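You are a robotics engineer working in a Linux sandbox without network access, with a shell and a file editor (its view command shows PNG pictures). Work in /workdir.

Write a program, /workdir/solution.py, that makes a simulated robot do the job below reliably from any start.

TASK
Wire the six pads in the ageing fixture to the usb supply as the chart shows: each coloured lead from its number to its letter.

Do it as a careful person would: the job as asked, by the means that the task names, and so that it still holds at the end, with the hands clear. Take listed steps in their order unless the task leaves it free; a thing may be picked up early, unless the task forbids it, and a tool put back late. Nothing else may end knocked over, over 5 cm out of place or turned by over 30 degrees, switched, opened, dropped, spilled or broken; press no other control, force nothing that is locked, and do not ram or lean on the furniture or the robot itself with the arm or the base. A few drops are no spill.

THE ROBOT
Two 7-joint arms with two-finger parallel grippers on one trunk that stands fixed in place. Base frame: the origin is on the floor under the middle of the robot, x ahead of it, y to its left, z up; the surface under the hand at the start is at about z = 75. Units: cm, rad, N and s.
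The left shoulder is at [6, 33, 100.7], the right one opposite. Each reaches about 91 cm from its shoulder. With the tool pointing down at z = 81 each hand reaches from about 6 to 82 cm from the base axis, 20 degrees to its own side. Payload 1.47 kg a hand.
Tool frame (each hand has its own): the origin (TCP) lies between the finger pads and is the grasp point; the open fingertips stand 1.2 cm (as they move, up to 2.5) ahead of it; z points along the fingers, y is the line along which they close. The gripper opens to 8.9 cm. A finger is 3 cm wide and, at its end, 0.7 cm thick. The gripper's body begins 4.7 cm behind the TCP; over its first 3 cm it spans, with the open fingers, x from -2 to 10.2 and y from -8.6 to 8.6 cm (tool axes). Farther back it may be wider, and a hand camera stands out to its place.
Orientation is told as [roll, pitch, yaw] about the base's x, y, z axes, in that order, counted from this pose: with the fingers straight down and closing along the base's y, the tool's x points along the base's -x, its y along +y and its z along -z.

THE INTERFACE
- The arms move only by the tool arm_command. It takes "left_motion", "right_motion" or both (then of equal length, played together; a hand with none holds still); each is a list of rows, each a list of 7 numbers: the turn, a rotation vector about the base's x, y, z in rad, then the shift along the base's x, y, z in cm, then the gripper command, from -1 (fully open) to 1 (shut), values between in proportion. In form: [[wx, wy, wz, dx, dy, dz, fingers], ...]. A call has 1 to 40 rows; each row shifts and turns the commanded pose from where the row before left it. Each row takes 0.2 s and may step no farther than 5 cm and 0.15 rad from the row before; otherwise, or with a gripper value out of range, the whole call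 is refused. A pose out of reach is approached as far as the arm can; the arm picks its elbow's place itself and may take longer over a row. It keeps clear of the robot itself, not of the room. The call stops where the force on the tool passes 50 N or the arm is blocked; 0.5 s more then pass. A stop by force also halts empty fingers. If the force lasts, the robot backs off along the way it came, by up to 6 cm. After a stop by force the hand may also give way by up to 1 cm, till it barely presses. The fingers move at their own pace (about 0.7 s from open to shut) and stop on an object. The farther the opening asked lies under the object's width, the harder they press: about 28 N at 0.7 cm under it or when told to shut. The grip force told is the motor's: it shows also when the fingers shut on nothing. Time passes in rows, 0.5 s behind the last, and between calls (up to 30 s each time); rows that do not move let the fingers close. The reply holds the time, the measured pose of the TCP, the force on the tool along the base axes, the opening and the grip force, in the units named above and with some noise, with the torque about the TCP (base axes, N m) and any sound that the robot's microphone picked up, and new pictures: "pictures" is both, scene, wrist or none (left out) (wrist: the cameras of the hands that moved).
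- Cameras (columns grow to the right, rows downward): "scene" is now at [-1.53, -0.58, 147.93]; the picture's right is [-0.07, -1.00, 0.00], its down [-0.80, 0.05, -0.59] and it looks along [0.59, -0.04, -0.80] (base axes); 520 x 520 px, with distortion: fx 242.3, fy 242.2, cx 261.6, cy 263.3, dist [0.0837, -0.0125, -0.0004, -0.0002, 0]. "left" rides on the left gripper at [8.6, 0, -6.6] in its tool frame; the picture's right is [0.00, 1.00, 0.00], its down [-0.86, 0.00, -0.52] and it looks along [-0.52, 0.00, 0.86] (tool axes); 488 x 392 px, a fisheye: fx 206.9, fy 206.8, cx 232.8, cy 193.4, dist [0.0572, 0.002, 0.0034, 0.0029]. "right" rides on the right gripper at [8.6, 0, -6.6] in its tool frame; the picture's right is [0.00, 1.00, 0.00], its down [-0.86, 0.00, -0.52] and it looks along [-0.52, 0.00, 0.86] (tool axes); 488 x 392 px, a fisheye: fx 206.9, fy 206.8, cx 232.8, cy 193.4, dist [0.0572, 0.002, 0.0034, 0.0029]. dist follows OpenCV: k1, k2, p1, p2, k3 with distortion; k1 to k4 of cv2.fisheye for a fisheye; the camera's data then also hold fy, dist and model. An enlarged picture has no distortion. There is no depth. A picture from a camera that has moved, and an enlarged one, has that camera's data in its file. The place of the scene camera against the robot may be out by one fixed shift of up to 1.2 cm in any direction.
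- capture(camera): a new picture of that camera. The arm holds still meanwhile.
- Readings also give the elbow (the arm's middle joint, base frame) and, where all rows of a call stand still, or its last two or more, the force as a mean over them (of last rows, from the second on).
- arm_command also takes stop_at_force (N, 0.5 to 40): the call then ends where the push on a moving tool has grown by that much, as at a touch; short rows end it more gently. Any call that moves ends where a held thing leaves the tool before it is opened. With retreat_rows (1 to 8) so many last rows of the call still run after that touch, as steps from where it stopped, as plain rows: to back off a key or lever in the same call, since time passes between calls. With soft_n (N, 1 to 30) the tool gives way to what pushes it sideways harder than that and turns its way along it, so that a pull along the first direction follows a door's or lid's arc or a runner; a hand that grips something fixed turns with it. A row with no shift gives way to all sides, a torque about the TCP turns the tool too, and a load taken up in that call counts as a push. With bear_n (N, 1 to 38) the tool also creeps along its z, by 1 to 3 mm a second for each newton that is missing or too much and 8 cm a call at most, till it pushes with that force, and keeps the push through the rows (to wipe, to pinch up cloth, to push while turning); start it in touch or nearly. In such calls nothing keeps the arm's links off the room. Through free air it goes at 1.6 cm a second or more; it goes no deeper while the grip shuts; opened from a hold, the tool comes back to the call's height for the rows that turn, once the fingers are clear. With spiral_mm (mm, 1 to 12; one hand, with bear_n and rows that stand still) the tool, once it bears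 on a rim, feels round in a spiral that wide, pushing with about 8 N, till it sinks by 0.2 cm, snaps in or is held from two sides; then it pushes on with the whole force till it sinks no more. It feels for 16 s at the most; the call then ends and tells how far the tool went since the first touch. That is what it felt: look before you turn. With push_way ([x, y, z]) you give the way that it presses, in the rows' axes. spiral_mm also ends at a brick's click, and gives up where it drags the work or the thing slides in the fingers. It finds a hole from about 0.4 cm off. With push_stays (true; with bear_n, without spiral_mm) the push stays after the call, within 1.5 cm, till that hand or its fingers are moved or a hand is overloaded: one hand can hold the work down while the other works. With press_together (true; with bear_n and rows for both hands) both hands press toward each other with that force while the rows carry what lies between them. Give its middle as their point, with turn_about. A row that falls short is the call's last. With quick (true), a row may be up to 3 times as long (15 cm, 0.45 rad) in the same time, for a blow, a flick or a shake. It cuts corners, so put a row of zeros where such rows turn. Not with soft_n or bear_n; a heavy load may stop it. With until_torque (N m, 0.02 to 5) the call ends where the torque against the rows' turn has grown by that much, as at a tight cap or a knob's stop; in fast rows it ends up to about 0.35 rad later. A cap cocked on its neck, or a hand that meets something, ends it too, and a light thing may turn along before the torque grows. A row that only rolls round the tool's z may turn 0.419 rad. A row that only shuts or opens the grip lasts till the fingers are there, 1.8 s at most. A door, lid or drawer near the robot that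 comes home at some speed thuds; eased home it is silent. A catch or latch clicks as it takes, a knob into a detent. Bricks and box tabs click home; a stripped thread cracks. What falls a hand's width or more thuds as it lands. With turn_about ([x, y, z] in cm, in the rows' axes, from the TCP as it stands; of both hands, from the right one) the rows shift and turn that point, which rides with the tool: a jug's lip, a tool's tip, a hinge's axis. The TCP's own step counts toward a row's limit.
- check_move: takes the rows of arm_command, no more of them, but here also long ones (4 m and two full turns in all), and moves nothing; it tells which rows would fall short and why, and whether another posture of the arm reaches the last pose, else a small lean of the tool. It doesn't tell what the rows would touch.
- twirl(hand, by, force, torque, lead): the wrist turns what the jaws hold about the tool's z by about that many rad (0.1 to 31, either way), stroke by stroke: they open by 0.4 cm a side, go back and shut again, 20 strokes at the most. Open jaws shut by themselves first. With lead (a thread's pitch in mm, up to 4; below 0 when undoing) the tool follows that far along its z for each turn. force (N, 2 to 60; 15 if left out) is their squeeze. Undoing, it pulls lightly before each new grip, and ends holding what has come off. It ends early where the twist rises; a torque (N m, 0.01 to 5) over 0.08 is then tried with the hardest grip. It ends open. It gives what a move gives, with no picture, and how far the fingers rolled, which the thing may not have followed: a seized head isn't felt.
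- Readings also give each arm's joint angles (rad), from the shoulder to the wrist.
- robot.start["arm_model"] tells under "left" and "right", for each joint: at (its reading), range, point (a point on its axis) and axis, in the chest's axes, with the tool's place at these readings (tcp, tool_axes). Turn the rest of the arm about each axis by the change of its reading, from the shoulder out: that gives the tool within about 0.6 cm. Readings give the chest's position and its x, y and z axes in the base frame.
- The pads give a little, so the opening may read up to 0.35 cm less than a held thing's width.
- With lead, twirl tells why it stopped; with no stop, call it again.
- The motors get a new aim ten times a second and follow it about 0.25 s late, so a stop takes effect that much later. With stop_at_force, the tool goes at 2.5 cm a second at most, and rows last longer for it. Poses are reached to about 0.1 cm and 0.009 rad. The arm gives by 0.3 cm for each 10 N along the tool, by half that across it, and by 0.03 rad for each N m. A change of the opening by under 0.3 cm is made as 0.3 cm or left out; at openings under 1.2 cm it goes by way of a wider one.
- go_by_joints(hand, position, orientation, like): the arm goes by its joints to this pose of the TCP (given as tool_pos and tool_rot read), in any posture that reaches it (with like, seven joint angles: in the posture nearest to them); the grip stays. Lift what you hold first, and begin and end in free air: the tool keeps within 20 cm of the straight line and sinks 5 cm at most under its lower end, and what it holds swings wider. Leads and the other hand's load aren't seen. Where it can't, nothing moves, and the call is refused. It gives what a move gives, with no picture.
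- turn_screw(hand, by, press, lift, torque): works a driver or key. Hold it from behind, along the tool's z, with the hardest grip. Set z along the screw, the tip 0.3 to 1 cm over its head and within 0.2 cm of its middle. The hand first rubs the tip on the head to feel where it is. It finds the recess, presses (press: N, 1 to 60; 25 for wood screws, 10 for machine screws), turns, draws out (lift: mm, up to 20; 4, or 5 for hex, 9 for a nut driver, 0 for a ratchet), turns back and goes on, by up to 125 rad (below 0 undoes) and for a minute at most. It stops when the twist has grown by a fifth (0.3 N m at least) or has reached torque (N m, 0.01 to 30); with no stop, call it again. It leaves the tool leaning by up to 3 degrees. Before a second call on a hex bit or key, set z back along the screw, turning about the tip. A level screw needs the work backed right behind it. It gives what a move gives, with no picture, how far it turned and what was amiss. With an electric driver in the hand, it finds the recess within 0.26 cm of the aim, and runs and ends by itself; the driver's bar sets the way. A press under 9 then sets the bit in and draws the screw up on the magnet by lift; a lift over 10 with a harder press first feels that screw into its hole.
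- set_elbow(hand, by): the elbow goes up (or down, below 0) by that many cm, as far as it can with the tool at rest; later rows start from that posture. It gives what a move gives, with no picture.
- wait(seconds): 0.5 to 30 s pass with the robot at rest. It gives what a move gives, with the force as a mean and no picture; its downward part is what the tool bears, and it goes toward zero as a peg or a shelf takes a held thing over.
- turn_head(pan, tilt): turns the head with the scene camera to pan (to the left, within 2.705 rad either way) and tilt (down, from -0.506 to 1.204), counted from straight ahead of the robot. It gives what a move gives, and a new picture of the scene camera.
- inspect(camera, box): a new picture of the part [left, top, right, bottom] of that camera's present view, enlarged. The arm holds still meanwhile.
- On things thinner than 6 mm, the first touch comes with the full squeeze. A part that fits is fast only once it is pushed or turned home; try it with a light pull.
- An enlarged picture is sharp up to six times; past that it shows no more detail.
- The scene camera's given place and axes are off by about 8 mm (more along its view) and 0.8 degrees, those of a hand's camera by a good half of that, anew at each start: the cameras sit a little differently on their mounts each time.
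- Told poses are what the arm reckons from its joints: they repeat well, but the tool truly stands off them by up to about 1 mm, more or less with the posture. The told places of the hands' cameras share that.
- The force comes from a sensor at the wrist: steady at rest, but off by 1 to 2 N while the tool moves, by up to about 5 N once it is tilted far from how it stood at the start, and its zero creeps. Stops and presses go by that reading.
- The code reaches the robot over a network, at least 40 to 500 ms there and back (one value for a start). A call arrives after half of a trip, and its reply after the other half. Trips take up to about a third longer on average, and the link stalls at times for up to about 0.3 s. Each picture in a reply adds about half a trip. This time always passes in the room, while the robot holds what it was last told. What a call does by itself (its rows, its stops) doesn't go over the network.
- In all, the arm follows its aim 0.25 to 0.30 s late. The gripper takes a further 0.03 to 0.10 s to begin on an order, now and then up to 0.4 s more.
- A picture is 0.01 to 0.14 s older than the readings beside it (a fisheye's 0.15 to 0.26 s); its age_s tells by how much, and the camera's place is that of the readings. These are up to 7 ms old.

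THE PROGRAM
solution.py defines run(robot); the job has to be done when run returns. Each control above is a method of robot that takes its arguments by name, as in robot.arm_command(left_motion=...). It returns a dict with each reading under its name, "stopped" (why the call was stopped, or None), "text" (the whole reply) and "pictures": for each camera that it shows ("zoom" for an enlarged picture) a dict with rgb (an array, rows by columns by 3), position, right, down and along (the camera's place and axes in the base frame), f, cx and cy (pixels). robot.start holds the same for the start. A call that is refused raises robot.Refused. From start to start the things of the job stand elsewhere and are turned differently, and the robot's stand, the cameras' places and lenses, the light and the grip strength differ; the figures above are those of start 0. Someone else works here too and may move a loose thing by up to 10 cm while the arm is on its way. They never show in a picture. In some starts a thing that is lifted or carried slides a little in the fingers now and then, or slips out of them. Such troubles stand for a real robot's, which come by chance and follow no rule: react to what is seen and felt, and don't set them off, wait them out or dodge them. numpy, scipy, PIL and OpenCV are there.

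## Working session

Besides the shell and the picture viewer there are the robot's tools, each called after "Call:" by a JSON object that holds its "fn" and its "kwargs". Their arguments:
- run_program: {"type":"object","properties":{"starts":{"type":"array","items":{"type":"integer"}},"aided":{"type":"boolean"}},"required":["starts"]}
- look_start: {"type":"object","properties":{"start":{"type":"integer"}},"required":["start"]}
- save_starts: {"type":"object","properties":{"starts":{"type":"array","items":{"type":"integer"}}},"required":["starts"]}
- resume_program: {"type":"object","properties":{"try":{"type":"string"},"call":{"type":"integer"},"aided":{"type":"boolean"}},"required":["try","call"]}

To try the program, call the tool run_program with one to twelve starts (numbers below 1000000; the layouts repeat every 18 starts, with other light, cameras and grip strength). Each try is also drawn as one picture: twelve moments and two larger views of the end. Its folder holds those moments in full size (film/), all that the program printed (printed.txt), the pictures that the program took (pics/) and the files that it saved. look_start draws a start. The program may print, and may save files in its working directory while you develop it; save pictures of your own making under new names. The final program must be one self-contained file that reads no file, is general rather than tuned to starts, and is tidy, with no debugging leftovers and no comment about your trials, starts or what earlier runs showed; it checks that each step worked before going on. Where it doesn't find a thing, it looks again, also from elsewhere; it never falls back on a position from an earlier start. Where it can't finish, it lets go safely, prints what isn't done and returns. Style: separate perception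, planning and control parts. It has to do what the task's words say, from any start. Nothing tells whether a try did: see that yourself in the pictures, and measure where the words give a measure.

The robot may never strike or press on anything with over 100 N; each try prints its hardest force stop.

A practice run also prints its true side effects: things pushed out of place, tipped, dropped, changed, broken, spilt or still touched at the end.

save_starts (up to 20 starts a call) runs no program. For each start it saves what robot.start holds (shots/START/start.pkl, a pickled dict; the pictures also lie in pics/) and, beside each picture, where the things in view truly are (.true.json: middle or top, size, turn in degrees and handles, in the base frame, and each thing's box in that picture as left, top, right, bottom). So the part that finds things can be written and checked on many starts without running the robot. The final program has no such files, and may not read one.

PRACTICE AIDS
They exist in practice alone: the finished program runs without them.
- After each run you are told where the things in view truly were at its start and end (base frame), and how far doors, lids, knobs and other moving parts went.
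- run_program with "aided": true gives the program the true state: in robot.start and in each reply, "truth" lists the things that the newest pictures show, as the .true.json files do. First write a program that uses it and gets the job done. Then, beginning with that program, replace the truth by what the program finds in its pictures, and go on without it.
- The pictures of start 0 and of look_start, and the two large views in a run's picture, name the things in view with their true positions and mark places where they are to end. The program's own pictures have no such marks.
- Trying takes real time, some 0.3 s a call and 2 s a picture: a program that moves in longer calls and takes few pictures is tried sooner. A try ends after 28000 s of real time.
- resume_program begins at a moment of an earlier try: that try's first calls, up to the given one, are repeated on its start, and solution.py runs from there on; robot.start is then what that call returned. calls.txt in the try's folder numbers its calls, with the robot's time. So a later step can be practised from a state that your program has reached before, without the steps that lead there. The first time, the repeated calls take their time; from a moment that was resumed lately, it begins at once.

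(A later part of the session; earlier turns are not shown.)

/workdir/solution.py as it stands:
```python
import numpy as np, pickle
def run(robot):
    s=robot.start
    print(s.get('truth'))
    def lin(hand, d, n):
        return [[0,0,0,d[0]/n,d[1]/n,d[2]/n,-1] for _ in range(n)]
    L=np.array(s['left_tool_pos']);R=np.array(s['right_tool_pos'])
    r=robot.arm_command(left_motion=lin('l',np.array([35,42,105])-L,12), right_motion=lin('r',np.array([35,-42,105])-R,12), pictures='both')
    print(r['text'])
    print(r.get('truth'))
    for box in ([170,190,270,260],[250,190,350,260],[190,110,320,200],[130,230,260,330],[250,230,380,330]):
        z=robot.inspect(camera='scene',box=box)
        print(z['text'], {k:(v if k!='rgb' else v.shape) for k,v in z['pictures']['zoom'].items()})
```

View /workdir/runs/002_start0/film.png

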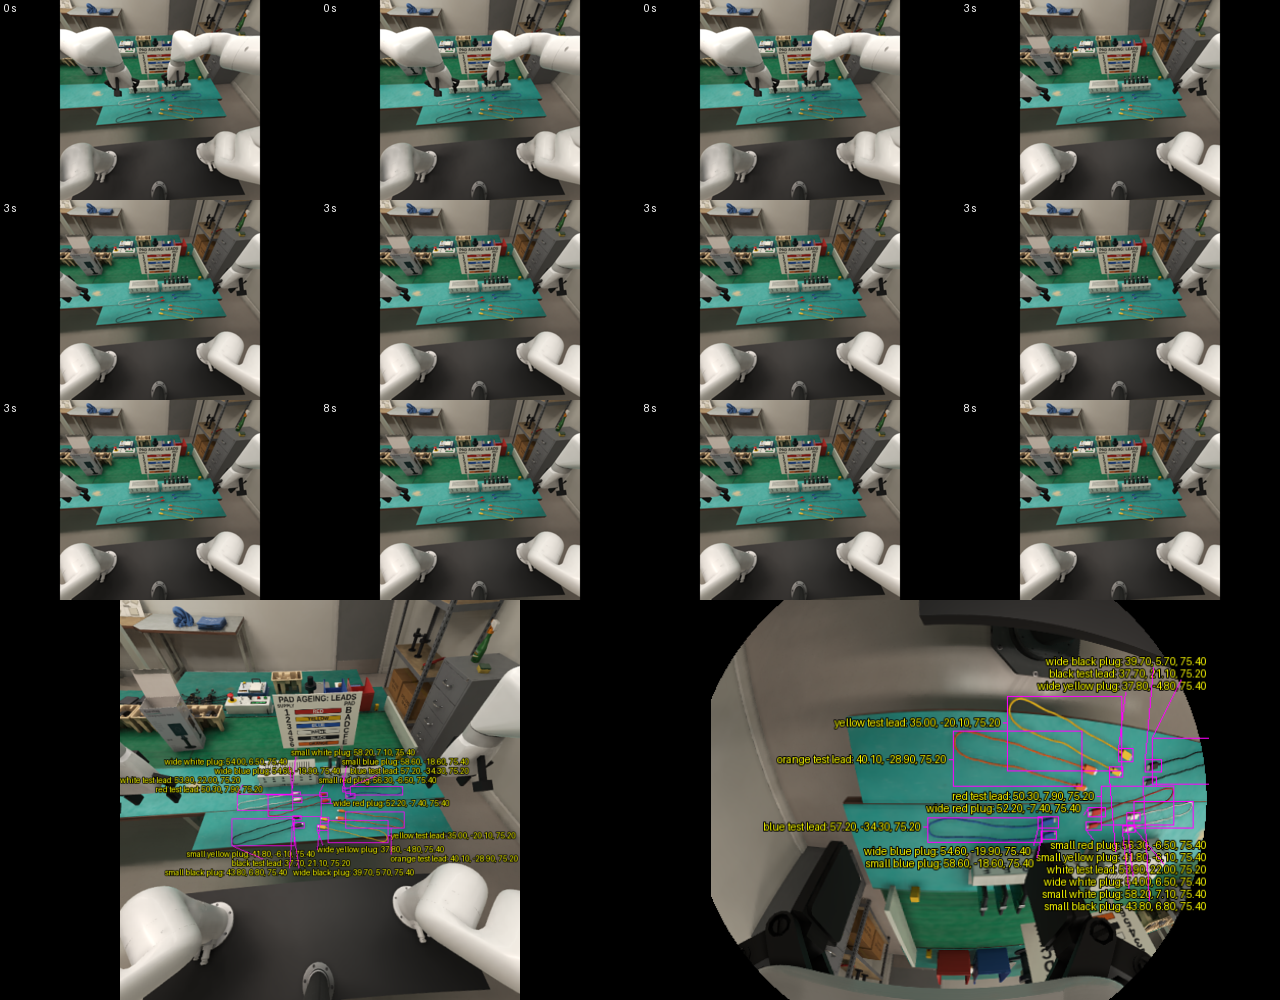

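```bash
cd /workdir; cat > mont.py <<'EOF'
import sys, cv2, numpy as np
def mont(files, out, cols=3, scale=1.0):
    ims=[cv2.imread(f) if isinstance(f,str) else f for f in files]
    if scale!=1: ims=[cv2.resize(i,None,fx=scale,fy=scale,interpolation=cv2.INTER_CUBIC if scale>1 else cv2.INTER_AREA) for i in ims]
    h=max(i.shape[0] for i in ims); w=max(i.shape[1] for i in ims)
    rows=(len(ims)+cols-1)//cols
    g=np.zeros((rows*h,cols*w,3),np.uint8)
    for k,i in enumerate(ims):
        if i.ndim==2: i=np.dstack([i]*3)
        g[k//cols*h:k//cols*h+i.shape[0],k%cols*w:k%cols*w+i.shape[1]]=i
    cv2.imwrite(out,g)
if __name__=='__main__':
    mont(sys.argv[4:], sys.argv[1], int(sys.argv[2]), float(sys.argv[3]))
EOF
python3 mont.py view/a.png 3 1 runs/002_start0/pics/00[2-6]_zoom.png runs/002_start0/pics/001_scene.png
```

```text
(no output)
```

View /workdir/view/a.png

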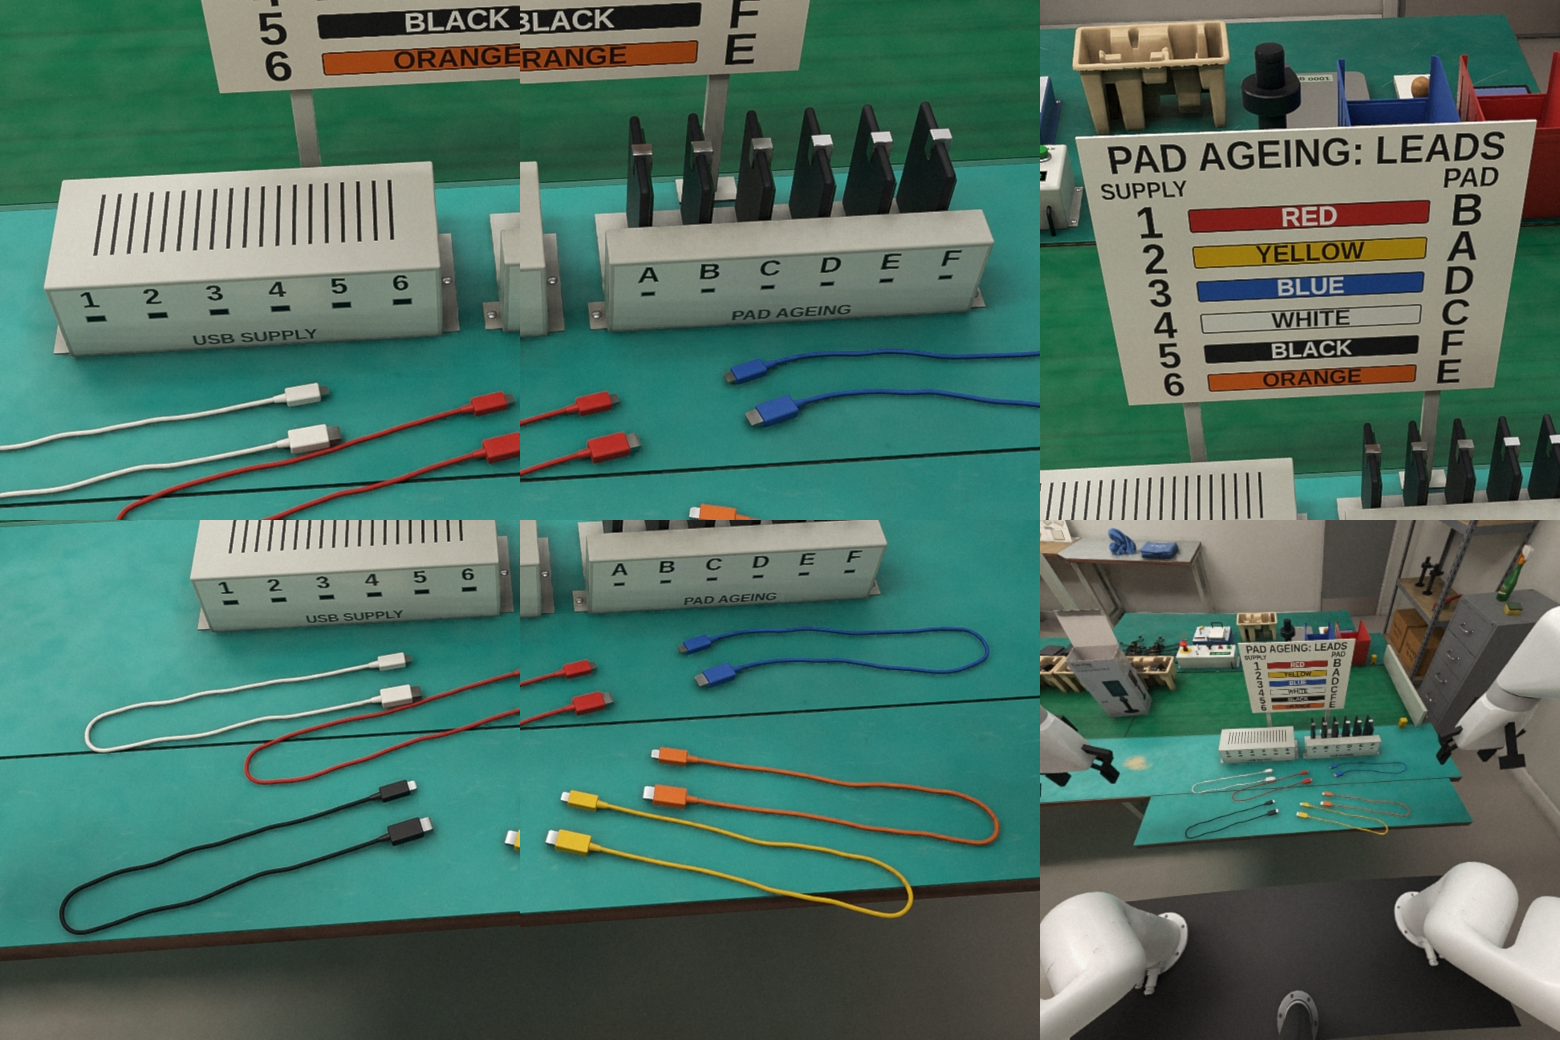

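```bash
cd /workdir; cat > cam.py <<'EOF'
import json, numpy as np, cv2
class Pic:
    def __init__(s, d):
        s.rgb=d.get('rgb'); s.pos=np.array(d['position'],float)
        s.R=np.array([d['right'],d['down'],d['along']],float)
        u,_,vt=np.linalg.svd(s.R); s.R=u@vt
        s.f=d['f']; s.fy=d.get('fy',d['f']); s.cx=d['cx']; s.cy=d['cy']
        s.model=d.get('model','pin'); s.dist=np.array(d.get('dist',[0]*5),float)
    def proj(s,P):
        P=np.asarray(P,float); c=(P-s.pos)@s.R.T
        if s.model=='fisheye':
            r=np.hypot(c[...,0],c[...,1])+1e-12; t=np.arctan2(r,c[...,2]); k=s.dist
            td=t*(1+k[0]*t**2+k[1]*t**4+k[2]*t**6+k[3]*t**8)
            x=c[...,0]/r*td; y=c[...,1]/r*td
        else:
            x=c[...,0]/c[...,2]; y=c[...,1]/c[...,2]
            if s.model=='radial':
                k1,k2,p1,p2,k3=s.dist; r2=x*x+y*y; g=1+k1*r2+k2*r2**2+k3*r2**3
                x,y=x*g+2*p1*x*y+p2*(r2+2*x*x), y*g+p1*(r2+2*y*y)+2*p2*x*y
        return np.stack([s.f*x+s.cx,s.fy*y+s.cy],-1)
    def ray(s,uv):
        uv=np.asarray(uv,float); x=(uv[...,0]-s.cx)/s.f; y=(uv[...,1]-s.cy)/s.fy
        if s.model=='fisheye':
            td=np.hypot(x,y)+1e-12; t=td.copy(); k=s.dist
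            for _ in range(20): t=td/(1+k[0]*t**2+k[1]*t**4+k[2]*t**6+k[3]*t**8)
            c=np.stack([x/td*np.sin(t),y/td*np.sin(t),np.cos(t)],-1)
        else:
            if s.model=='radial':
                k1,k2,p1,p2,k3=s.dist; x0,y0=x,y
                for _ in range(20):
                    r2=x*x+y*y; g=1+k1*r2+k2*r2**2+k3*r2**3
                    x,y=(x0-2*p1*x*y-p2*(r2+2*x*x))/g,(y0-p1*(r2+2*y*y)-2*p2*x*y)/g
            c=np.stack([x,y,np.ones_like(x)],-1); c/=np.linalg.norm(c,axis=-1,keepdims=True)
        return c@s.R
    def hit(s,uv,p0,n=(0,0,1)):
        d=s.ray(uv); n=np.asarray(n,float)
        if np.isscalar(p0): p0=np.array([0,0,p0],float)
        t=((p0-s.pos)@n)/(d@n)
        return s.pos+d*t[...,None]
def load(path):
    path=path.replace('.png','')
    d=json.load(open(path+'.json')); d['rgb']=cv2.imread(path+'.png')[:,:,::-1].copy()
    return Pic(d)
EOF
python3 -c "
from cam import *
p=load('runs/002_start0/pics/002_zoom'); q=load('runs/002_start0/pics/003_zoom')
a=p.hit([72,355],75); b=p.hit([441,335],75); print(a,b)
n=np.cross(b-a,[0,0,1]); n/=np.linalg.norm(n)
for uv in [(96,318),(158,315),(220,312),(280,308),(341,305),(402,302),(45,290),(439,266)]: print(p.hit(uv,a,n))
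print(p.hit([64,181],82.5),p.hit([432,162],82.5))
a=q.hit([89,331],75); b=q.hit([450,309],75); print(a,b)
n=np.cross(b-a,[0,0,1]); n/=np.linalg.norm(n)
for uv in [(128,294),(188,290),(248,287),(307,284),(366,280),(425,277),(87,259),(473,240)]: print(q.hit(uv,a,n))
print(p.hit([312,438],75.5), p.hit([305,394],75.5))
"
```

```text
[64.05590201 25.72474562 75.        ] [64.22474535 -2.28581617 75.        ]
[64.07232832 22.99967429 78.89045292]
[64.09951465 18.48954971 78.86017842]
[64.12682842 13.95828387 78.829762  ]
[64.15346982  9.53856331 78.91667203]
[64.18056727  5.04318331 78.89191599]
[64.20778806  0.52734402 78.86704728]
[64.05512327 25.85393508 82.03741953]
[64.22485636 -2.30423254 82.39218502]
[75.07400901 25.75830077 82.5       ] [75.38230705 -2.31717525 82.5       ]
[64.3127262 -7.1522021 75.       ] [ 64.73834449 -35.45736218  75.        ]
[ 64.35567129 -10.00820667  78.83572176]
[ 64.42353732 -14.52154377  78.88119192]
[ 64.49185758 -19.06508913  78.81911926]
[ 64.55940519 -23.55724979  78.76314538]
[ 64.62700582 -28.05293675  78.8152768 ]
[ 64.69523768 -32.59060324  78.75903466]
[64.30846297 -6.86868179 82.7147418 ]
[ 64.73644561 -35.33107999  82.36185248]
[54.51744783  7.44041282 75.5       ] [58.6346416   7.99352466 75.5       ]
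```

```bash
cd /workdir; cat > lib0.py <<'EOF'
import numpy as np, pickle
from scipy.spatial.transform import Rotation as Rot
R0=np.diag([-1.,1,-1])
def rpy(r,p,y): return Rot.from_euler('xyz',[r,p,y]).as_matrix()@R0
class Bot:
    def __init__(s,robot):
        s.robot=robot; s.last=robot.start; s.grip={'left':-1,'right':-1}
    def pose(s,h): return np.array(s.last[h+'_tool_pos']), rpy(*s.last[h+'_tool_rot'])
    def rows(s,h,p,R=None,step=4.5,turn=0.14,n=None):
        p0,Q=s.pose(h)
        w=Rot.from_matrix(R@Q.T).as_rotvec() if R is not None else np.zeros(3)
        d=np.array(p,float)-p0
        n=n or max(1,int(np.ceil(max(np.linalg.norm(d)/step,np.linalg.norm(w)/turn))))
        return [[*(w/n),*(d/n),s.grip[h]] for _ in range(n)]
    def cmd(s,h,rows,**k):
        s.last=s.robot.arm_command(**{h+'_motion':[list(map(float,r)) for r in rows]},**k)
        r=s.last
        print('%.1f'%r['time'],h,r[h+'_tool_pos'],r[h+'_tool_rot'],'F',r[h+'_wrist_force'],'T',r[h+'_wrist_torque'],'w',r[h+'_gripper_width'],r[h+'_grip_force'],r['stopped'], [l for l in r['text'].split('\n') if not l.startswith(('left_','right_','time','chest','head'))])
        return r
    def go(s,h,p,R=None,step=4.5,**k): return s.cmd(h,s.rows(h,p,R,step),**k)
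    def fingers(s,h,w):
        s.grip[h]=1-2*w/8.9
        return s.cmd(h,[[0,0,0,0,0,0,s.grip[h]]])
    def look(s,h,P,half=40):
        pic=s.robot.capture(camera=h)['pictures'][h]
        c=Pic(pic).proj(P)
        return s.robot.inspect(camera=h,box=[int(c[0]-half*1.245),int(c[1]-half),int(c[0]+half*1.245),int(c[1]+half)])['pictures']['zoom']
EOF
cat cam.py lib0.py > solution.py; cat >> solution.py <<'EOF'
def run(robot):
    b=Bot(robot)
    b.go('left',[35,42,105]); 
    b.go('right',[58,-15,90],rpy(0,0,0))
    b.go('right',[58,-15.5,80])
    b.look('right',[64,-15.5,79],40)
    b.go('right',[58,-15.5,90])
    b.go('right',[50,-19.9,85],rpy(0,0,-np.pi/2))
    b.go('right',[54.6,-19.9,79],rpy(0,0,-np.pi/2+0.31))
    b.look('right',[54.6,-19.9,75.4],40)
    b.go('right',[54.6,-21.9,77],rpy(0,0,-np.pi/2+0.31))
    b.look('right',[54.6,-18.9,75.4],32)
    b.go('right',[58.6,-20.6,77],rpy(0,0,-np.pi/2+0.31))
    b.look('right',[58.6,-17.9,75.4],32)
    b.go('right',[50,-20.6,90])
    b.go('right',[35,-42,105],rpy(0,0,0))
    b.go('left',[58,8.5,90],rpy(0,0,0))
    b.go('left',[58,8.5,80])
    b.look('left',[64,8.5,79],40)
    b.go('left',[58,8.5,90])
EOF
```

```text
(no output)
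```

Call:
{"fn": "run_program", "kwargs": {"starts": [0]}}

```text
start 0: the program ran to its end; ended at 36 s after 23 calls; force stops 1, the hardest at 50 N; side effects: none; picture: runs/003_start0/film.png
truly, at the start (base frame, cm): red test lead middle [50.3, 7.9, 75.2]; wide red plug middle [52.2, -7.4, 75.4], turned -168.0 degrees; small red plug middle [56.3, -6.5, 75.4], turned -168.0 degrees; yellow test lead middle [35.0, -20.1, 75.2]; wide yellow plug middle [37.8, -4.8, 75.4], turned -18.0 degrees; small yellow plug middle [41.8, -6.1, 75.4], turned -18.0 degrees; blue test lead middle [57.2, -34.3, 75.2]; wide blue plug middle [54.6, -19.9, 75.4], turned 18.0 degrees; small blue plug middle [58.6, -18.6, 75.4], turned 18.0 degrees; white test lead middle [53.9, 22.0, 75.2]; wide white plug middle [54.0, 6.5, 75.4], turned -172.0 degrees; small white plug middle [58.2, 7.1, 75.4], turned -172.0 degrees; black test lead middle [37.7, 21.1, 75.2]; wide black plug middle [39.7, 5.7, 75.4], turned -165.0 degrees; small black plug middle [43.8, 6.8, 75.4], turned -165.0 degrees; orange test lead middle [40.1, -28.9, 75.2]
truly, at the end (base frame, cm): red test lead middle [50.3, 7.9, 75.2]; wide red plug middle [52.2, -7.4, 75.4], turned -168.0 degrees; small red plug middle [56.3, -6.5, 75.4], turned -168.0 degrees; yellow test lead middle [35.0, -20.1, 75.2]; wide yellow plug middle [37.8, -4.8, 75.4], turned -18.0 degrees; small yellow plug middle [41.8, -6.1, 75.4], turned -18.0 degrees; blue test lead middle [57.2, -34.3, 75.2]; wide blue plug middle [54.6, -19.9, 75.4], turned 18.0 degrees; small blue plug middle [58.6, -18.6, 75.4], turned 18.0 degrees; white test lead middle [53.9, 22.0, 75.2]; wide white plug middle [54.0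, 6.5, 75.4], turned -172.0 degrees; small white plug middle [58.2, 7.1, 75.4], turned -172.0 degrees; black test lead middle [37.7, 21.1, 75.2]; wide black plug middle [39.7, 5.7, 75.4], turned -165.0 degrees; small black plug middle [43.8, 6.8, 75.4], turned -165.0 degrees; orange test lead middle [40.1, -28.9, 75.2]
 79.97] [0.0, 0.0, 0.0] F [0.3, 0.2, 0.1] T [-0.03, 0.05, -0.01] w 8.87 0.1 None ["right joints allow a turn about the tool's z of: [6.283, -0.873]"]
9.5 right [57.92, -15.59, 89.96] [0.002, 0.0, 0.0] F [-0.2, -0.3, -0.2] T [0.03, -0.03, 0.0] w 8.87 0.2 None ["right joints allow a turn about the tool's z of: [6.283, -0.175]"]
13.0 right [50.0, -19.88, 85.03] [0.002, 0.0, -1.57] F [0.0, 0.1, 0.0] T [-0.01, 0.01, 0.0] w 8.87 0.0 None ["right joints allow a turn about the tool's z of: [5.061, -1.745]"]
14.7 right [54.62, -19.88, 78.99] [-0.007, 0.002, -1.26] F [0.1, 0.1, -0.1] T [-0.03, 0.03, -0.01] w 8.87 0.1 None ["right joints allow a turn about the tool's z of: [5.411, -1.396]"]
17.5 right [54.59, -21.93, 77.01] [0.002, -0.002, -1.262] F [-0.1, -0.1, 0.5] T [0.01, 0.0, 0.01] w 8.87 0.1 None ["right joints allow a turn about the tool's z of: [5.411, -2.094]"]
20.3 right [55.67, -21.57, 77.08] [0.016, -0.004, -1.262] F [-0.4, -0.1, 0.3] T [0.0, -0.01, 0.0] w 8.87 0.1 stopped in row 1 (right hand): the force on the tool passed its limit at 50 N (the readings are from after the stop); the commanded pose is now the measured one ["right joints allow a turn about the tool's z of: [5.411, -2.094]", 'stops so far: 1, the hardest at 50 N', 'stopped in row 1 (right hand): the force on the tool passed its limit at 50 N (the readings are from after the stop); the commanded pose is now the measured one']
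23.5 right [50.03, -20.68, 89.93] [0.006, -0.002, -1.262] F [0.5, 0.2, 0.0] T [-0.02, 0.08, 0.0] w 8.87 0.1 None ["right joints allow a turn about the tool's z of: [4.712, -1.396]", 'stops so far: 1, the hardest at 50 N']
26.5 right [35.01, -42.0, 104.99] [-0.002, -0.002, -0.002] F [0.5, 0.2, -0.1] T [-0.03, 0.07, -0.01] w 8.87 0.1 None ["right joints allow a turn about the tool's z of: [6.283, -1.047]", 'stops so far: 1, the hardest at 50 N']
30.3 left [57.92, 8.67, 90.02] [0.0, 0.0, 0.0] F [0.1, 0.2, -0.3] T [-0.03, 0.02, 0.0] w 8.87 0.2 None ["left joints allow a turn about the tool's z of: [0.175, -6.283]", 'stops so far: 1, the hardest at 50 N']
32.7 left [58.04, 8.41, 79.92] [0.0, 0.0, 0.0] F [-0.1, 0.0, -0.2] T [0.02, -0.01, -0.01] w 8.87 0.1 None ["left joints allow a turn about the tool's z of: [0.873, -6.283]", 'stops so far: 1, the hardest at 50 N']
35.7 left [57.9, 8.53, 89.99] [0.0, 0.0, 0.0] F [-0.4, 0.4, -0.7] T [-0.03, -0.05, 0.0] w 8.87 0.1 None ["left joints allow a turn about the tool's z of: [0.175, -6.283]", 'stops so far: 1, the hardest at 50 N']
```

```bash
cd /workdir; ls runs/003_start0/pics/*.png; python3 mont.py view/a.png 4 1 runs/003_start0/pics/00[1-9]*.png runs/003_start0/pics/01*.png; python3 mont.py view/b.png 2 1.6 runs/003_start0/pics/*zoom.png
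```

```text
runs/003_start0/pics/000_left.png
runs/003_start0/pics/000_right.png
runs/003_start0/pics/000_scene.png
runs/003_start0/pics/005_right.png
runs/003_start0/pics/006_zoom.png
runs/003_start0/pics/011_right.png
runs/003_start0/pics/012_zoom.png
runs/003_start0/pics/014_right.png
runs/003_start0/pics/016_zoom.png
runs/003_start0/pics/018_right.png
runs/003_start0/pics/019_zoom.png
runs/003_start0/pics/026_left.png
runs/003_start0/pics/027_zoom.png
```

View /workdir/view/a.png

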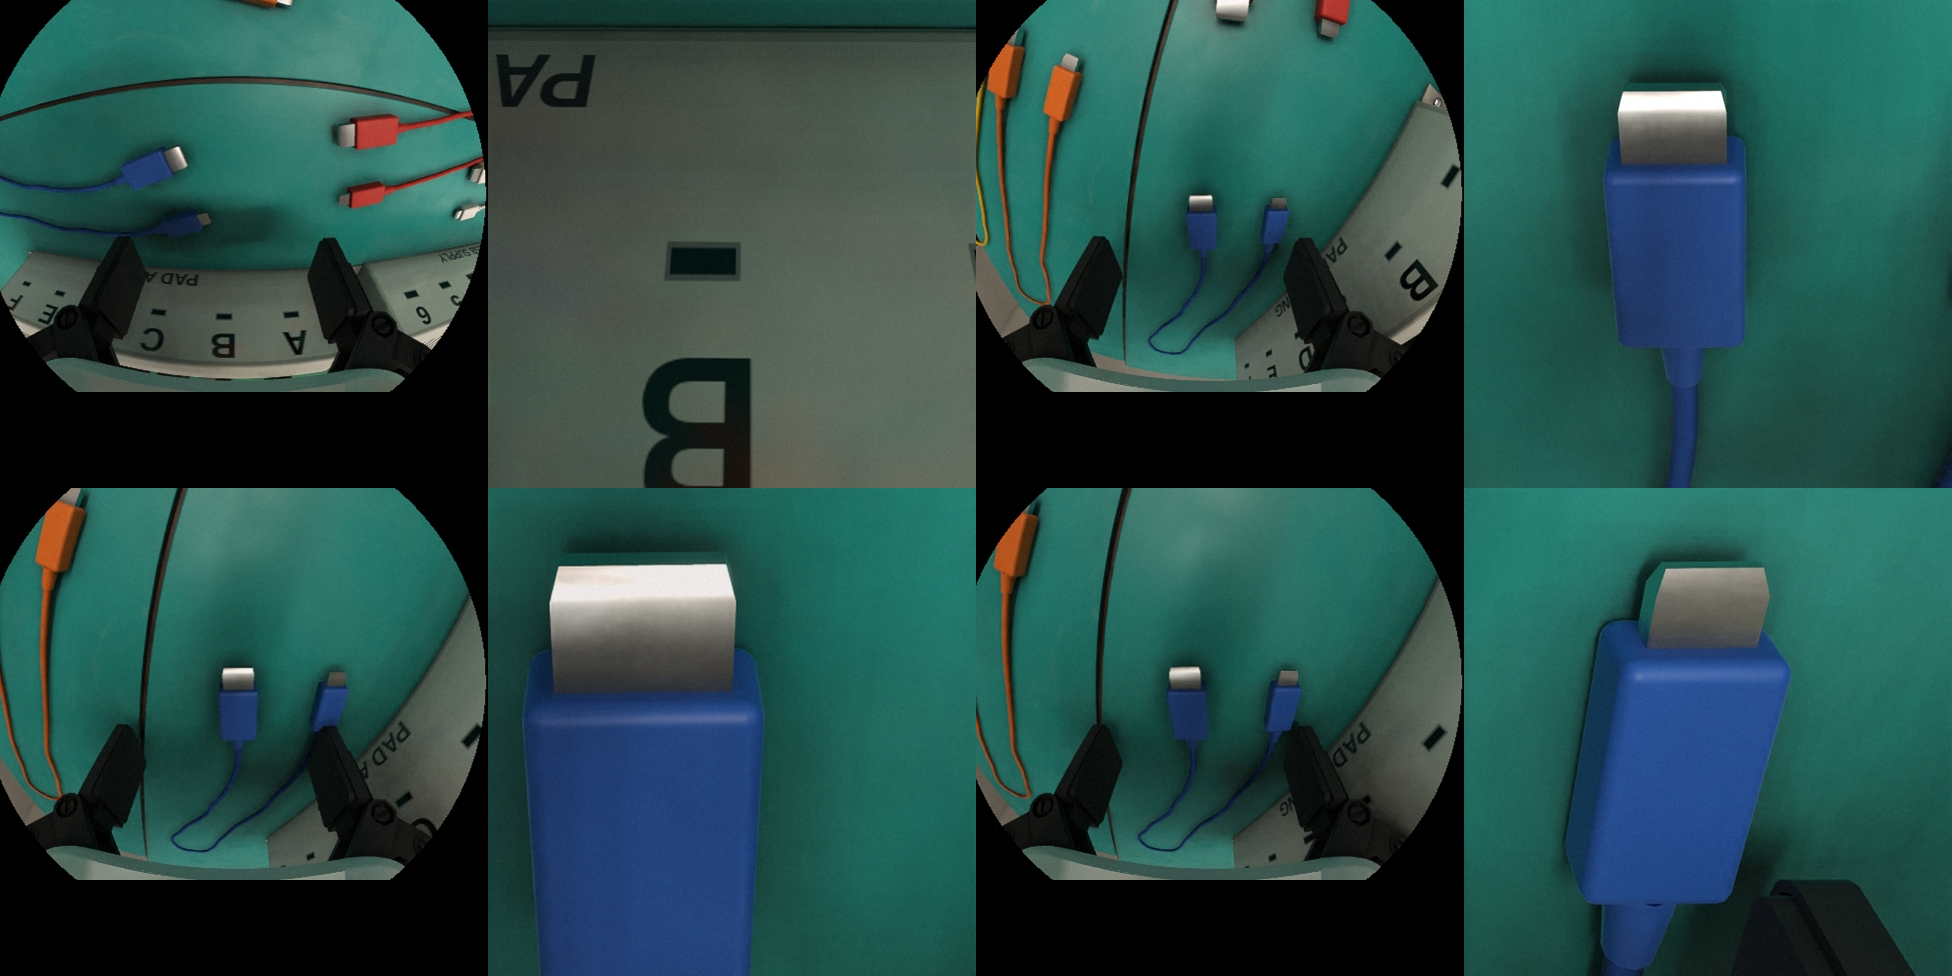

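```bash
cd /workdir; python3 mont.py view/a.png 2 1.6 runs/003_start0/pics/026_left.png runs/003_start0/pics/027_zoom.png runs/003_start0/pics/005_right.png runs/003_start0/pics/006_zoom.png; cat runs/003_start0/pics/027_zoom.json; echo; cat runs/003_start0/calls.txt; head -5 runs/003_start0/printed.txt
```

```text
{"position": [49.46, 8.39, 86.62], "right": [-0.0004, 1.0, -0.0], "down": [0.8552, 0.0003, 0.5182], "along": [0.5182, 0.0002, -0.8552], "f": 846.7, "cx": 240.1, "cy": -291.3, "age_s": 0.239}
1 2.8 s arm_command
2 4.8 s arm_command
3 6.5 s arm_command
4 6.9 s capture
5 7.7 s inspect
6 9.5 s arm_command
7 13.0 s arm_command
8 14.7 s arm_command
9 15.2 s capture
10 15.9 s inspect
11 17.5 s arm_command
12 18.0 s capture
13 18.7 s inspect
14 20.3 s arm_command
15 20.8 s capture
16 21.5 s inspect
17 23.5 s arm_command
18 26.5 s arm_command
19 30.3 s arm_command
20 32.7 s arm_command
21 33.1 s capture
22 33.8 s inspect
23 35.7 s arm_command
2.8 left [35.08, 41.94, 104.96] [0.0, 0.0, 0.0] F [0.1, 0.2, -0.2] T [-0.03, 0.02, 0.0] w 8.87 0.0 None ["left joints allow a turn about the tool's z of: [1.047, -6.283]"]
4.8 right [57.97, -15.06, 90.06] [0.0, 0.003, 0.0] F [-0.3, 0.2, 0.6] T [-0.04, -0.05, 0.0] w 8.87 0.0 None ["right joints allow a turn about the tool's z of: [6.283, -0.175]"]
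6.5 right [58.06, -15.45, 79.97] [0.0, 0.0, 0.0] F [0.3, 0.2, 0.1] T [-0.03, 0.05, -0.01] w 8.87 0.1 None ["right joints allow a turn about the tool's z of: [6.283, -0.873]"]
9.5 right [57.92, -15.59, 89.96] [0.002, 0.0, 0.0] F [-0.2, -0.3, -0.2] T [0.03, -0.03, 0.0] w 8.87 0.2 None ["right joints allow a turn about the tool's z of: [6.283, -0.175]"]
13.0 right [50.0, -19.88, 85.03] [0.002, 0.0, -1.57] F [0.0, 0.1, 0.0] T [-0.01, 0.01, 0.0] w 8.87 0.0 None ["right joints allow a turn about the tool's z of: [5.061, -1.745]"]
```

View /workdir/view/a.png

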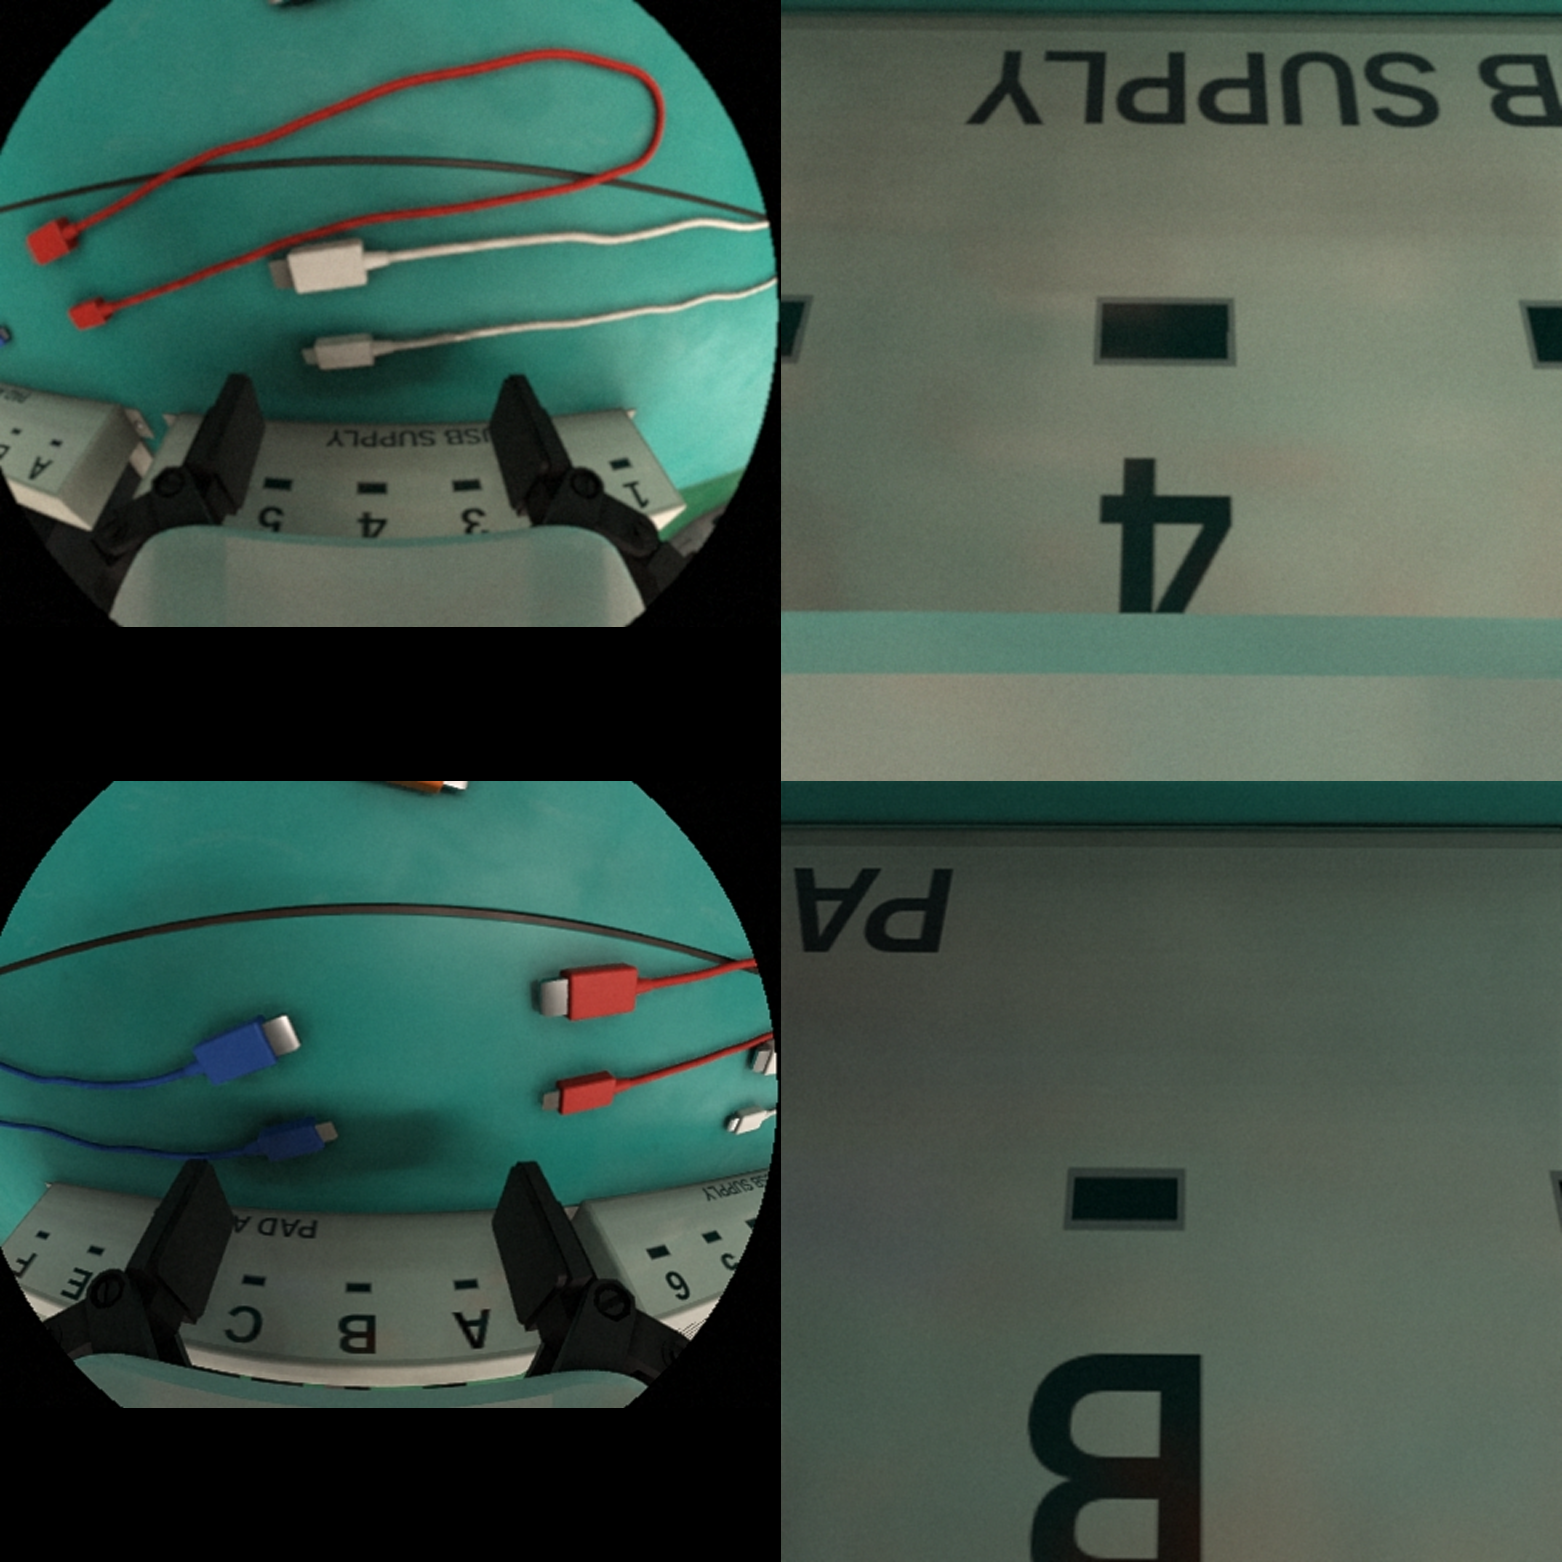

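```bash
cd /workdir; cat > ortho.py <<'EOF'
from cam import *
def ortho(p, o, ex, ey, w, h, res):
    o,ex,ey=map(lambda v:np.array(v,float),(o,ex,ey))
    u=(np.arange(int(w/res))+.5)*res-w/2; v=(np.arange(int(h/res))+.5)*res-h/2
    P=o+u[None,:,None]*ex+v[:,None,None]*ey
    m=p.proj(P).astype(np.float32)
    return cv2.remap(p.rgb,m[...,0],m[...,1],cv2.INTER_CUBIC)
def grid(im,res,step=0.5):
    im=im.copy(); h,w=im.shape[:2]
    for k in range(-40,41):
        x=int(round(w/2+k*step/res)); y=int(round(h/2+k*step/res))
        c=(255,0,255) if k==0 else (255,255,0)
        if 0<=x<w: im[::4,x]=c
        if 0<=y<h: im[y,::4]=c
    return im
EOF
python3 -c "
from ortho import *
from mont import mont
a=np.radians(18); ax=np.array([-np.sin(a),np.cos(a),0]); ay=np.array([np.cos(a),np.sin(a),0])
D='runs/003_start0/pics/'
ims=[]
for f,c,z in [('012_zoom',[54.6,-19.9],75.9),('012_zoom',[54.6,-19.9],75.65),('019_zoom',[58.6,-18.6],75.8),('019_zoom',[58.6,-18.6],75.55)]:
    ims.append(grid(ortho(load(D+f),[*c,z],ax,-ay,7,4,0.01),0.01)[:,:,::-1])
for f,c in [('006_zoom',[63.8,-15.3,79]),('027_zoom',[63.8,8.5,79])]:
    p=load(D+f)
    x=p.hit([244,14 if f[2]=='7' else 29],75); print(x)
    c[0]=x[0]
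    ims.append(grid(ortho(p,c,[0,-1,0],[0,0,-1],7,4,0.01),0.01)[:,:,::-1])
mont(ims,'view/a.png',2)
"
```

```text
[ 64.24210855 -15.61290879  75.        ]
[63.83072377  8.47563155 75.        ]
```

View /workdir/view/a.png

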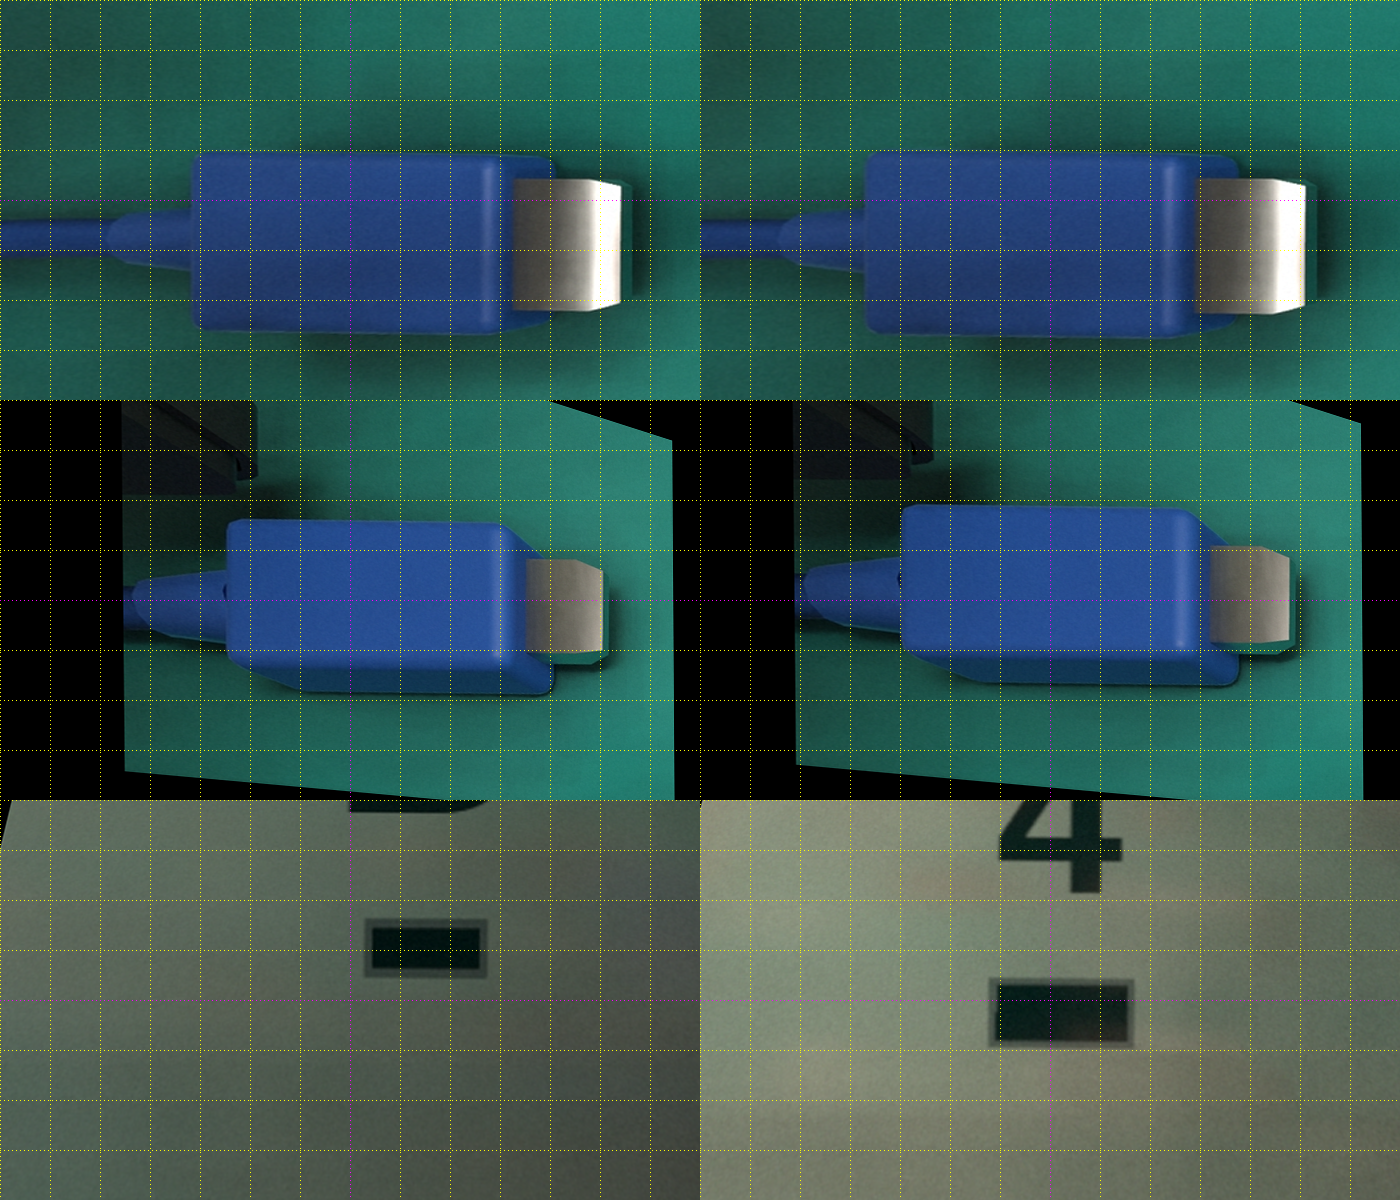

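```bash
cd /workdir; cat cam.py lib0.py > solution.py; cat >> solution.py <<'EOF'
def run(robot):
    b=Bot(robot)
    b.go('left',[35,42,105]); 
    h='right'
    b.go(h,[50,-25,82],rpy(0,0,0))
    for w in (8.9,4,2.6,2.0,1.5,1.0,0):
        b.fingers(h,w)
        b.go(h,[50,-25,78.2])
        b.cmd(h,[[0,0,0,0,0,-0.15,b.grip[h]]]*20,stop_at_force=3)
        b.cmd(h,[[0,0,0,0,0,0,b.grip[h]]]*3)
        b.go(h,[50,-25,79])
    b.fingers(h,2.4)
    b.go(h,[50,-25,85])
    th=np.radians(-78); u=np.array([np.cos(th),np.sin(th),0])
    c=np.array([56.3,-6.5,75.4])-0.5*u
    b.go(h,c+[0,0,8],rpy(0,0,th))
    b.go(h,c+[0,0,4],rpy(0,0,th),pictures='wrist')
    b.go(h,c+[0,0,2.4],rpy(0,0,th),step=0.5,stop_at_force=4,pictures='wrist')
    b.fingers(h,0)
    b.look(h,c+u,40)
    b.go(h,c+[0,0,7],step=1.5)
    b.look(h,c+u+[0,0,4.6],40)
    b.go(h,[58,-15.5,81.5],rpy(0,0,0),pictures='both')
    b.look(h,[61,-15.5,79],40)
EOF
```

```text
(no output)
```

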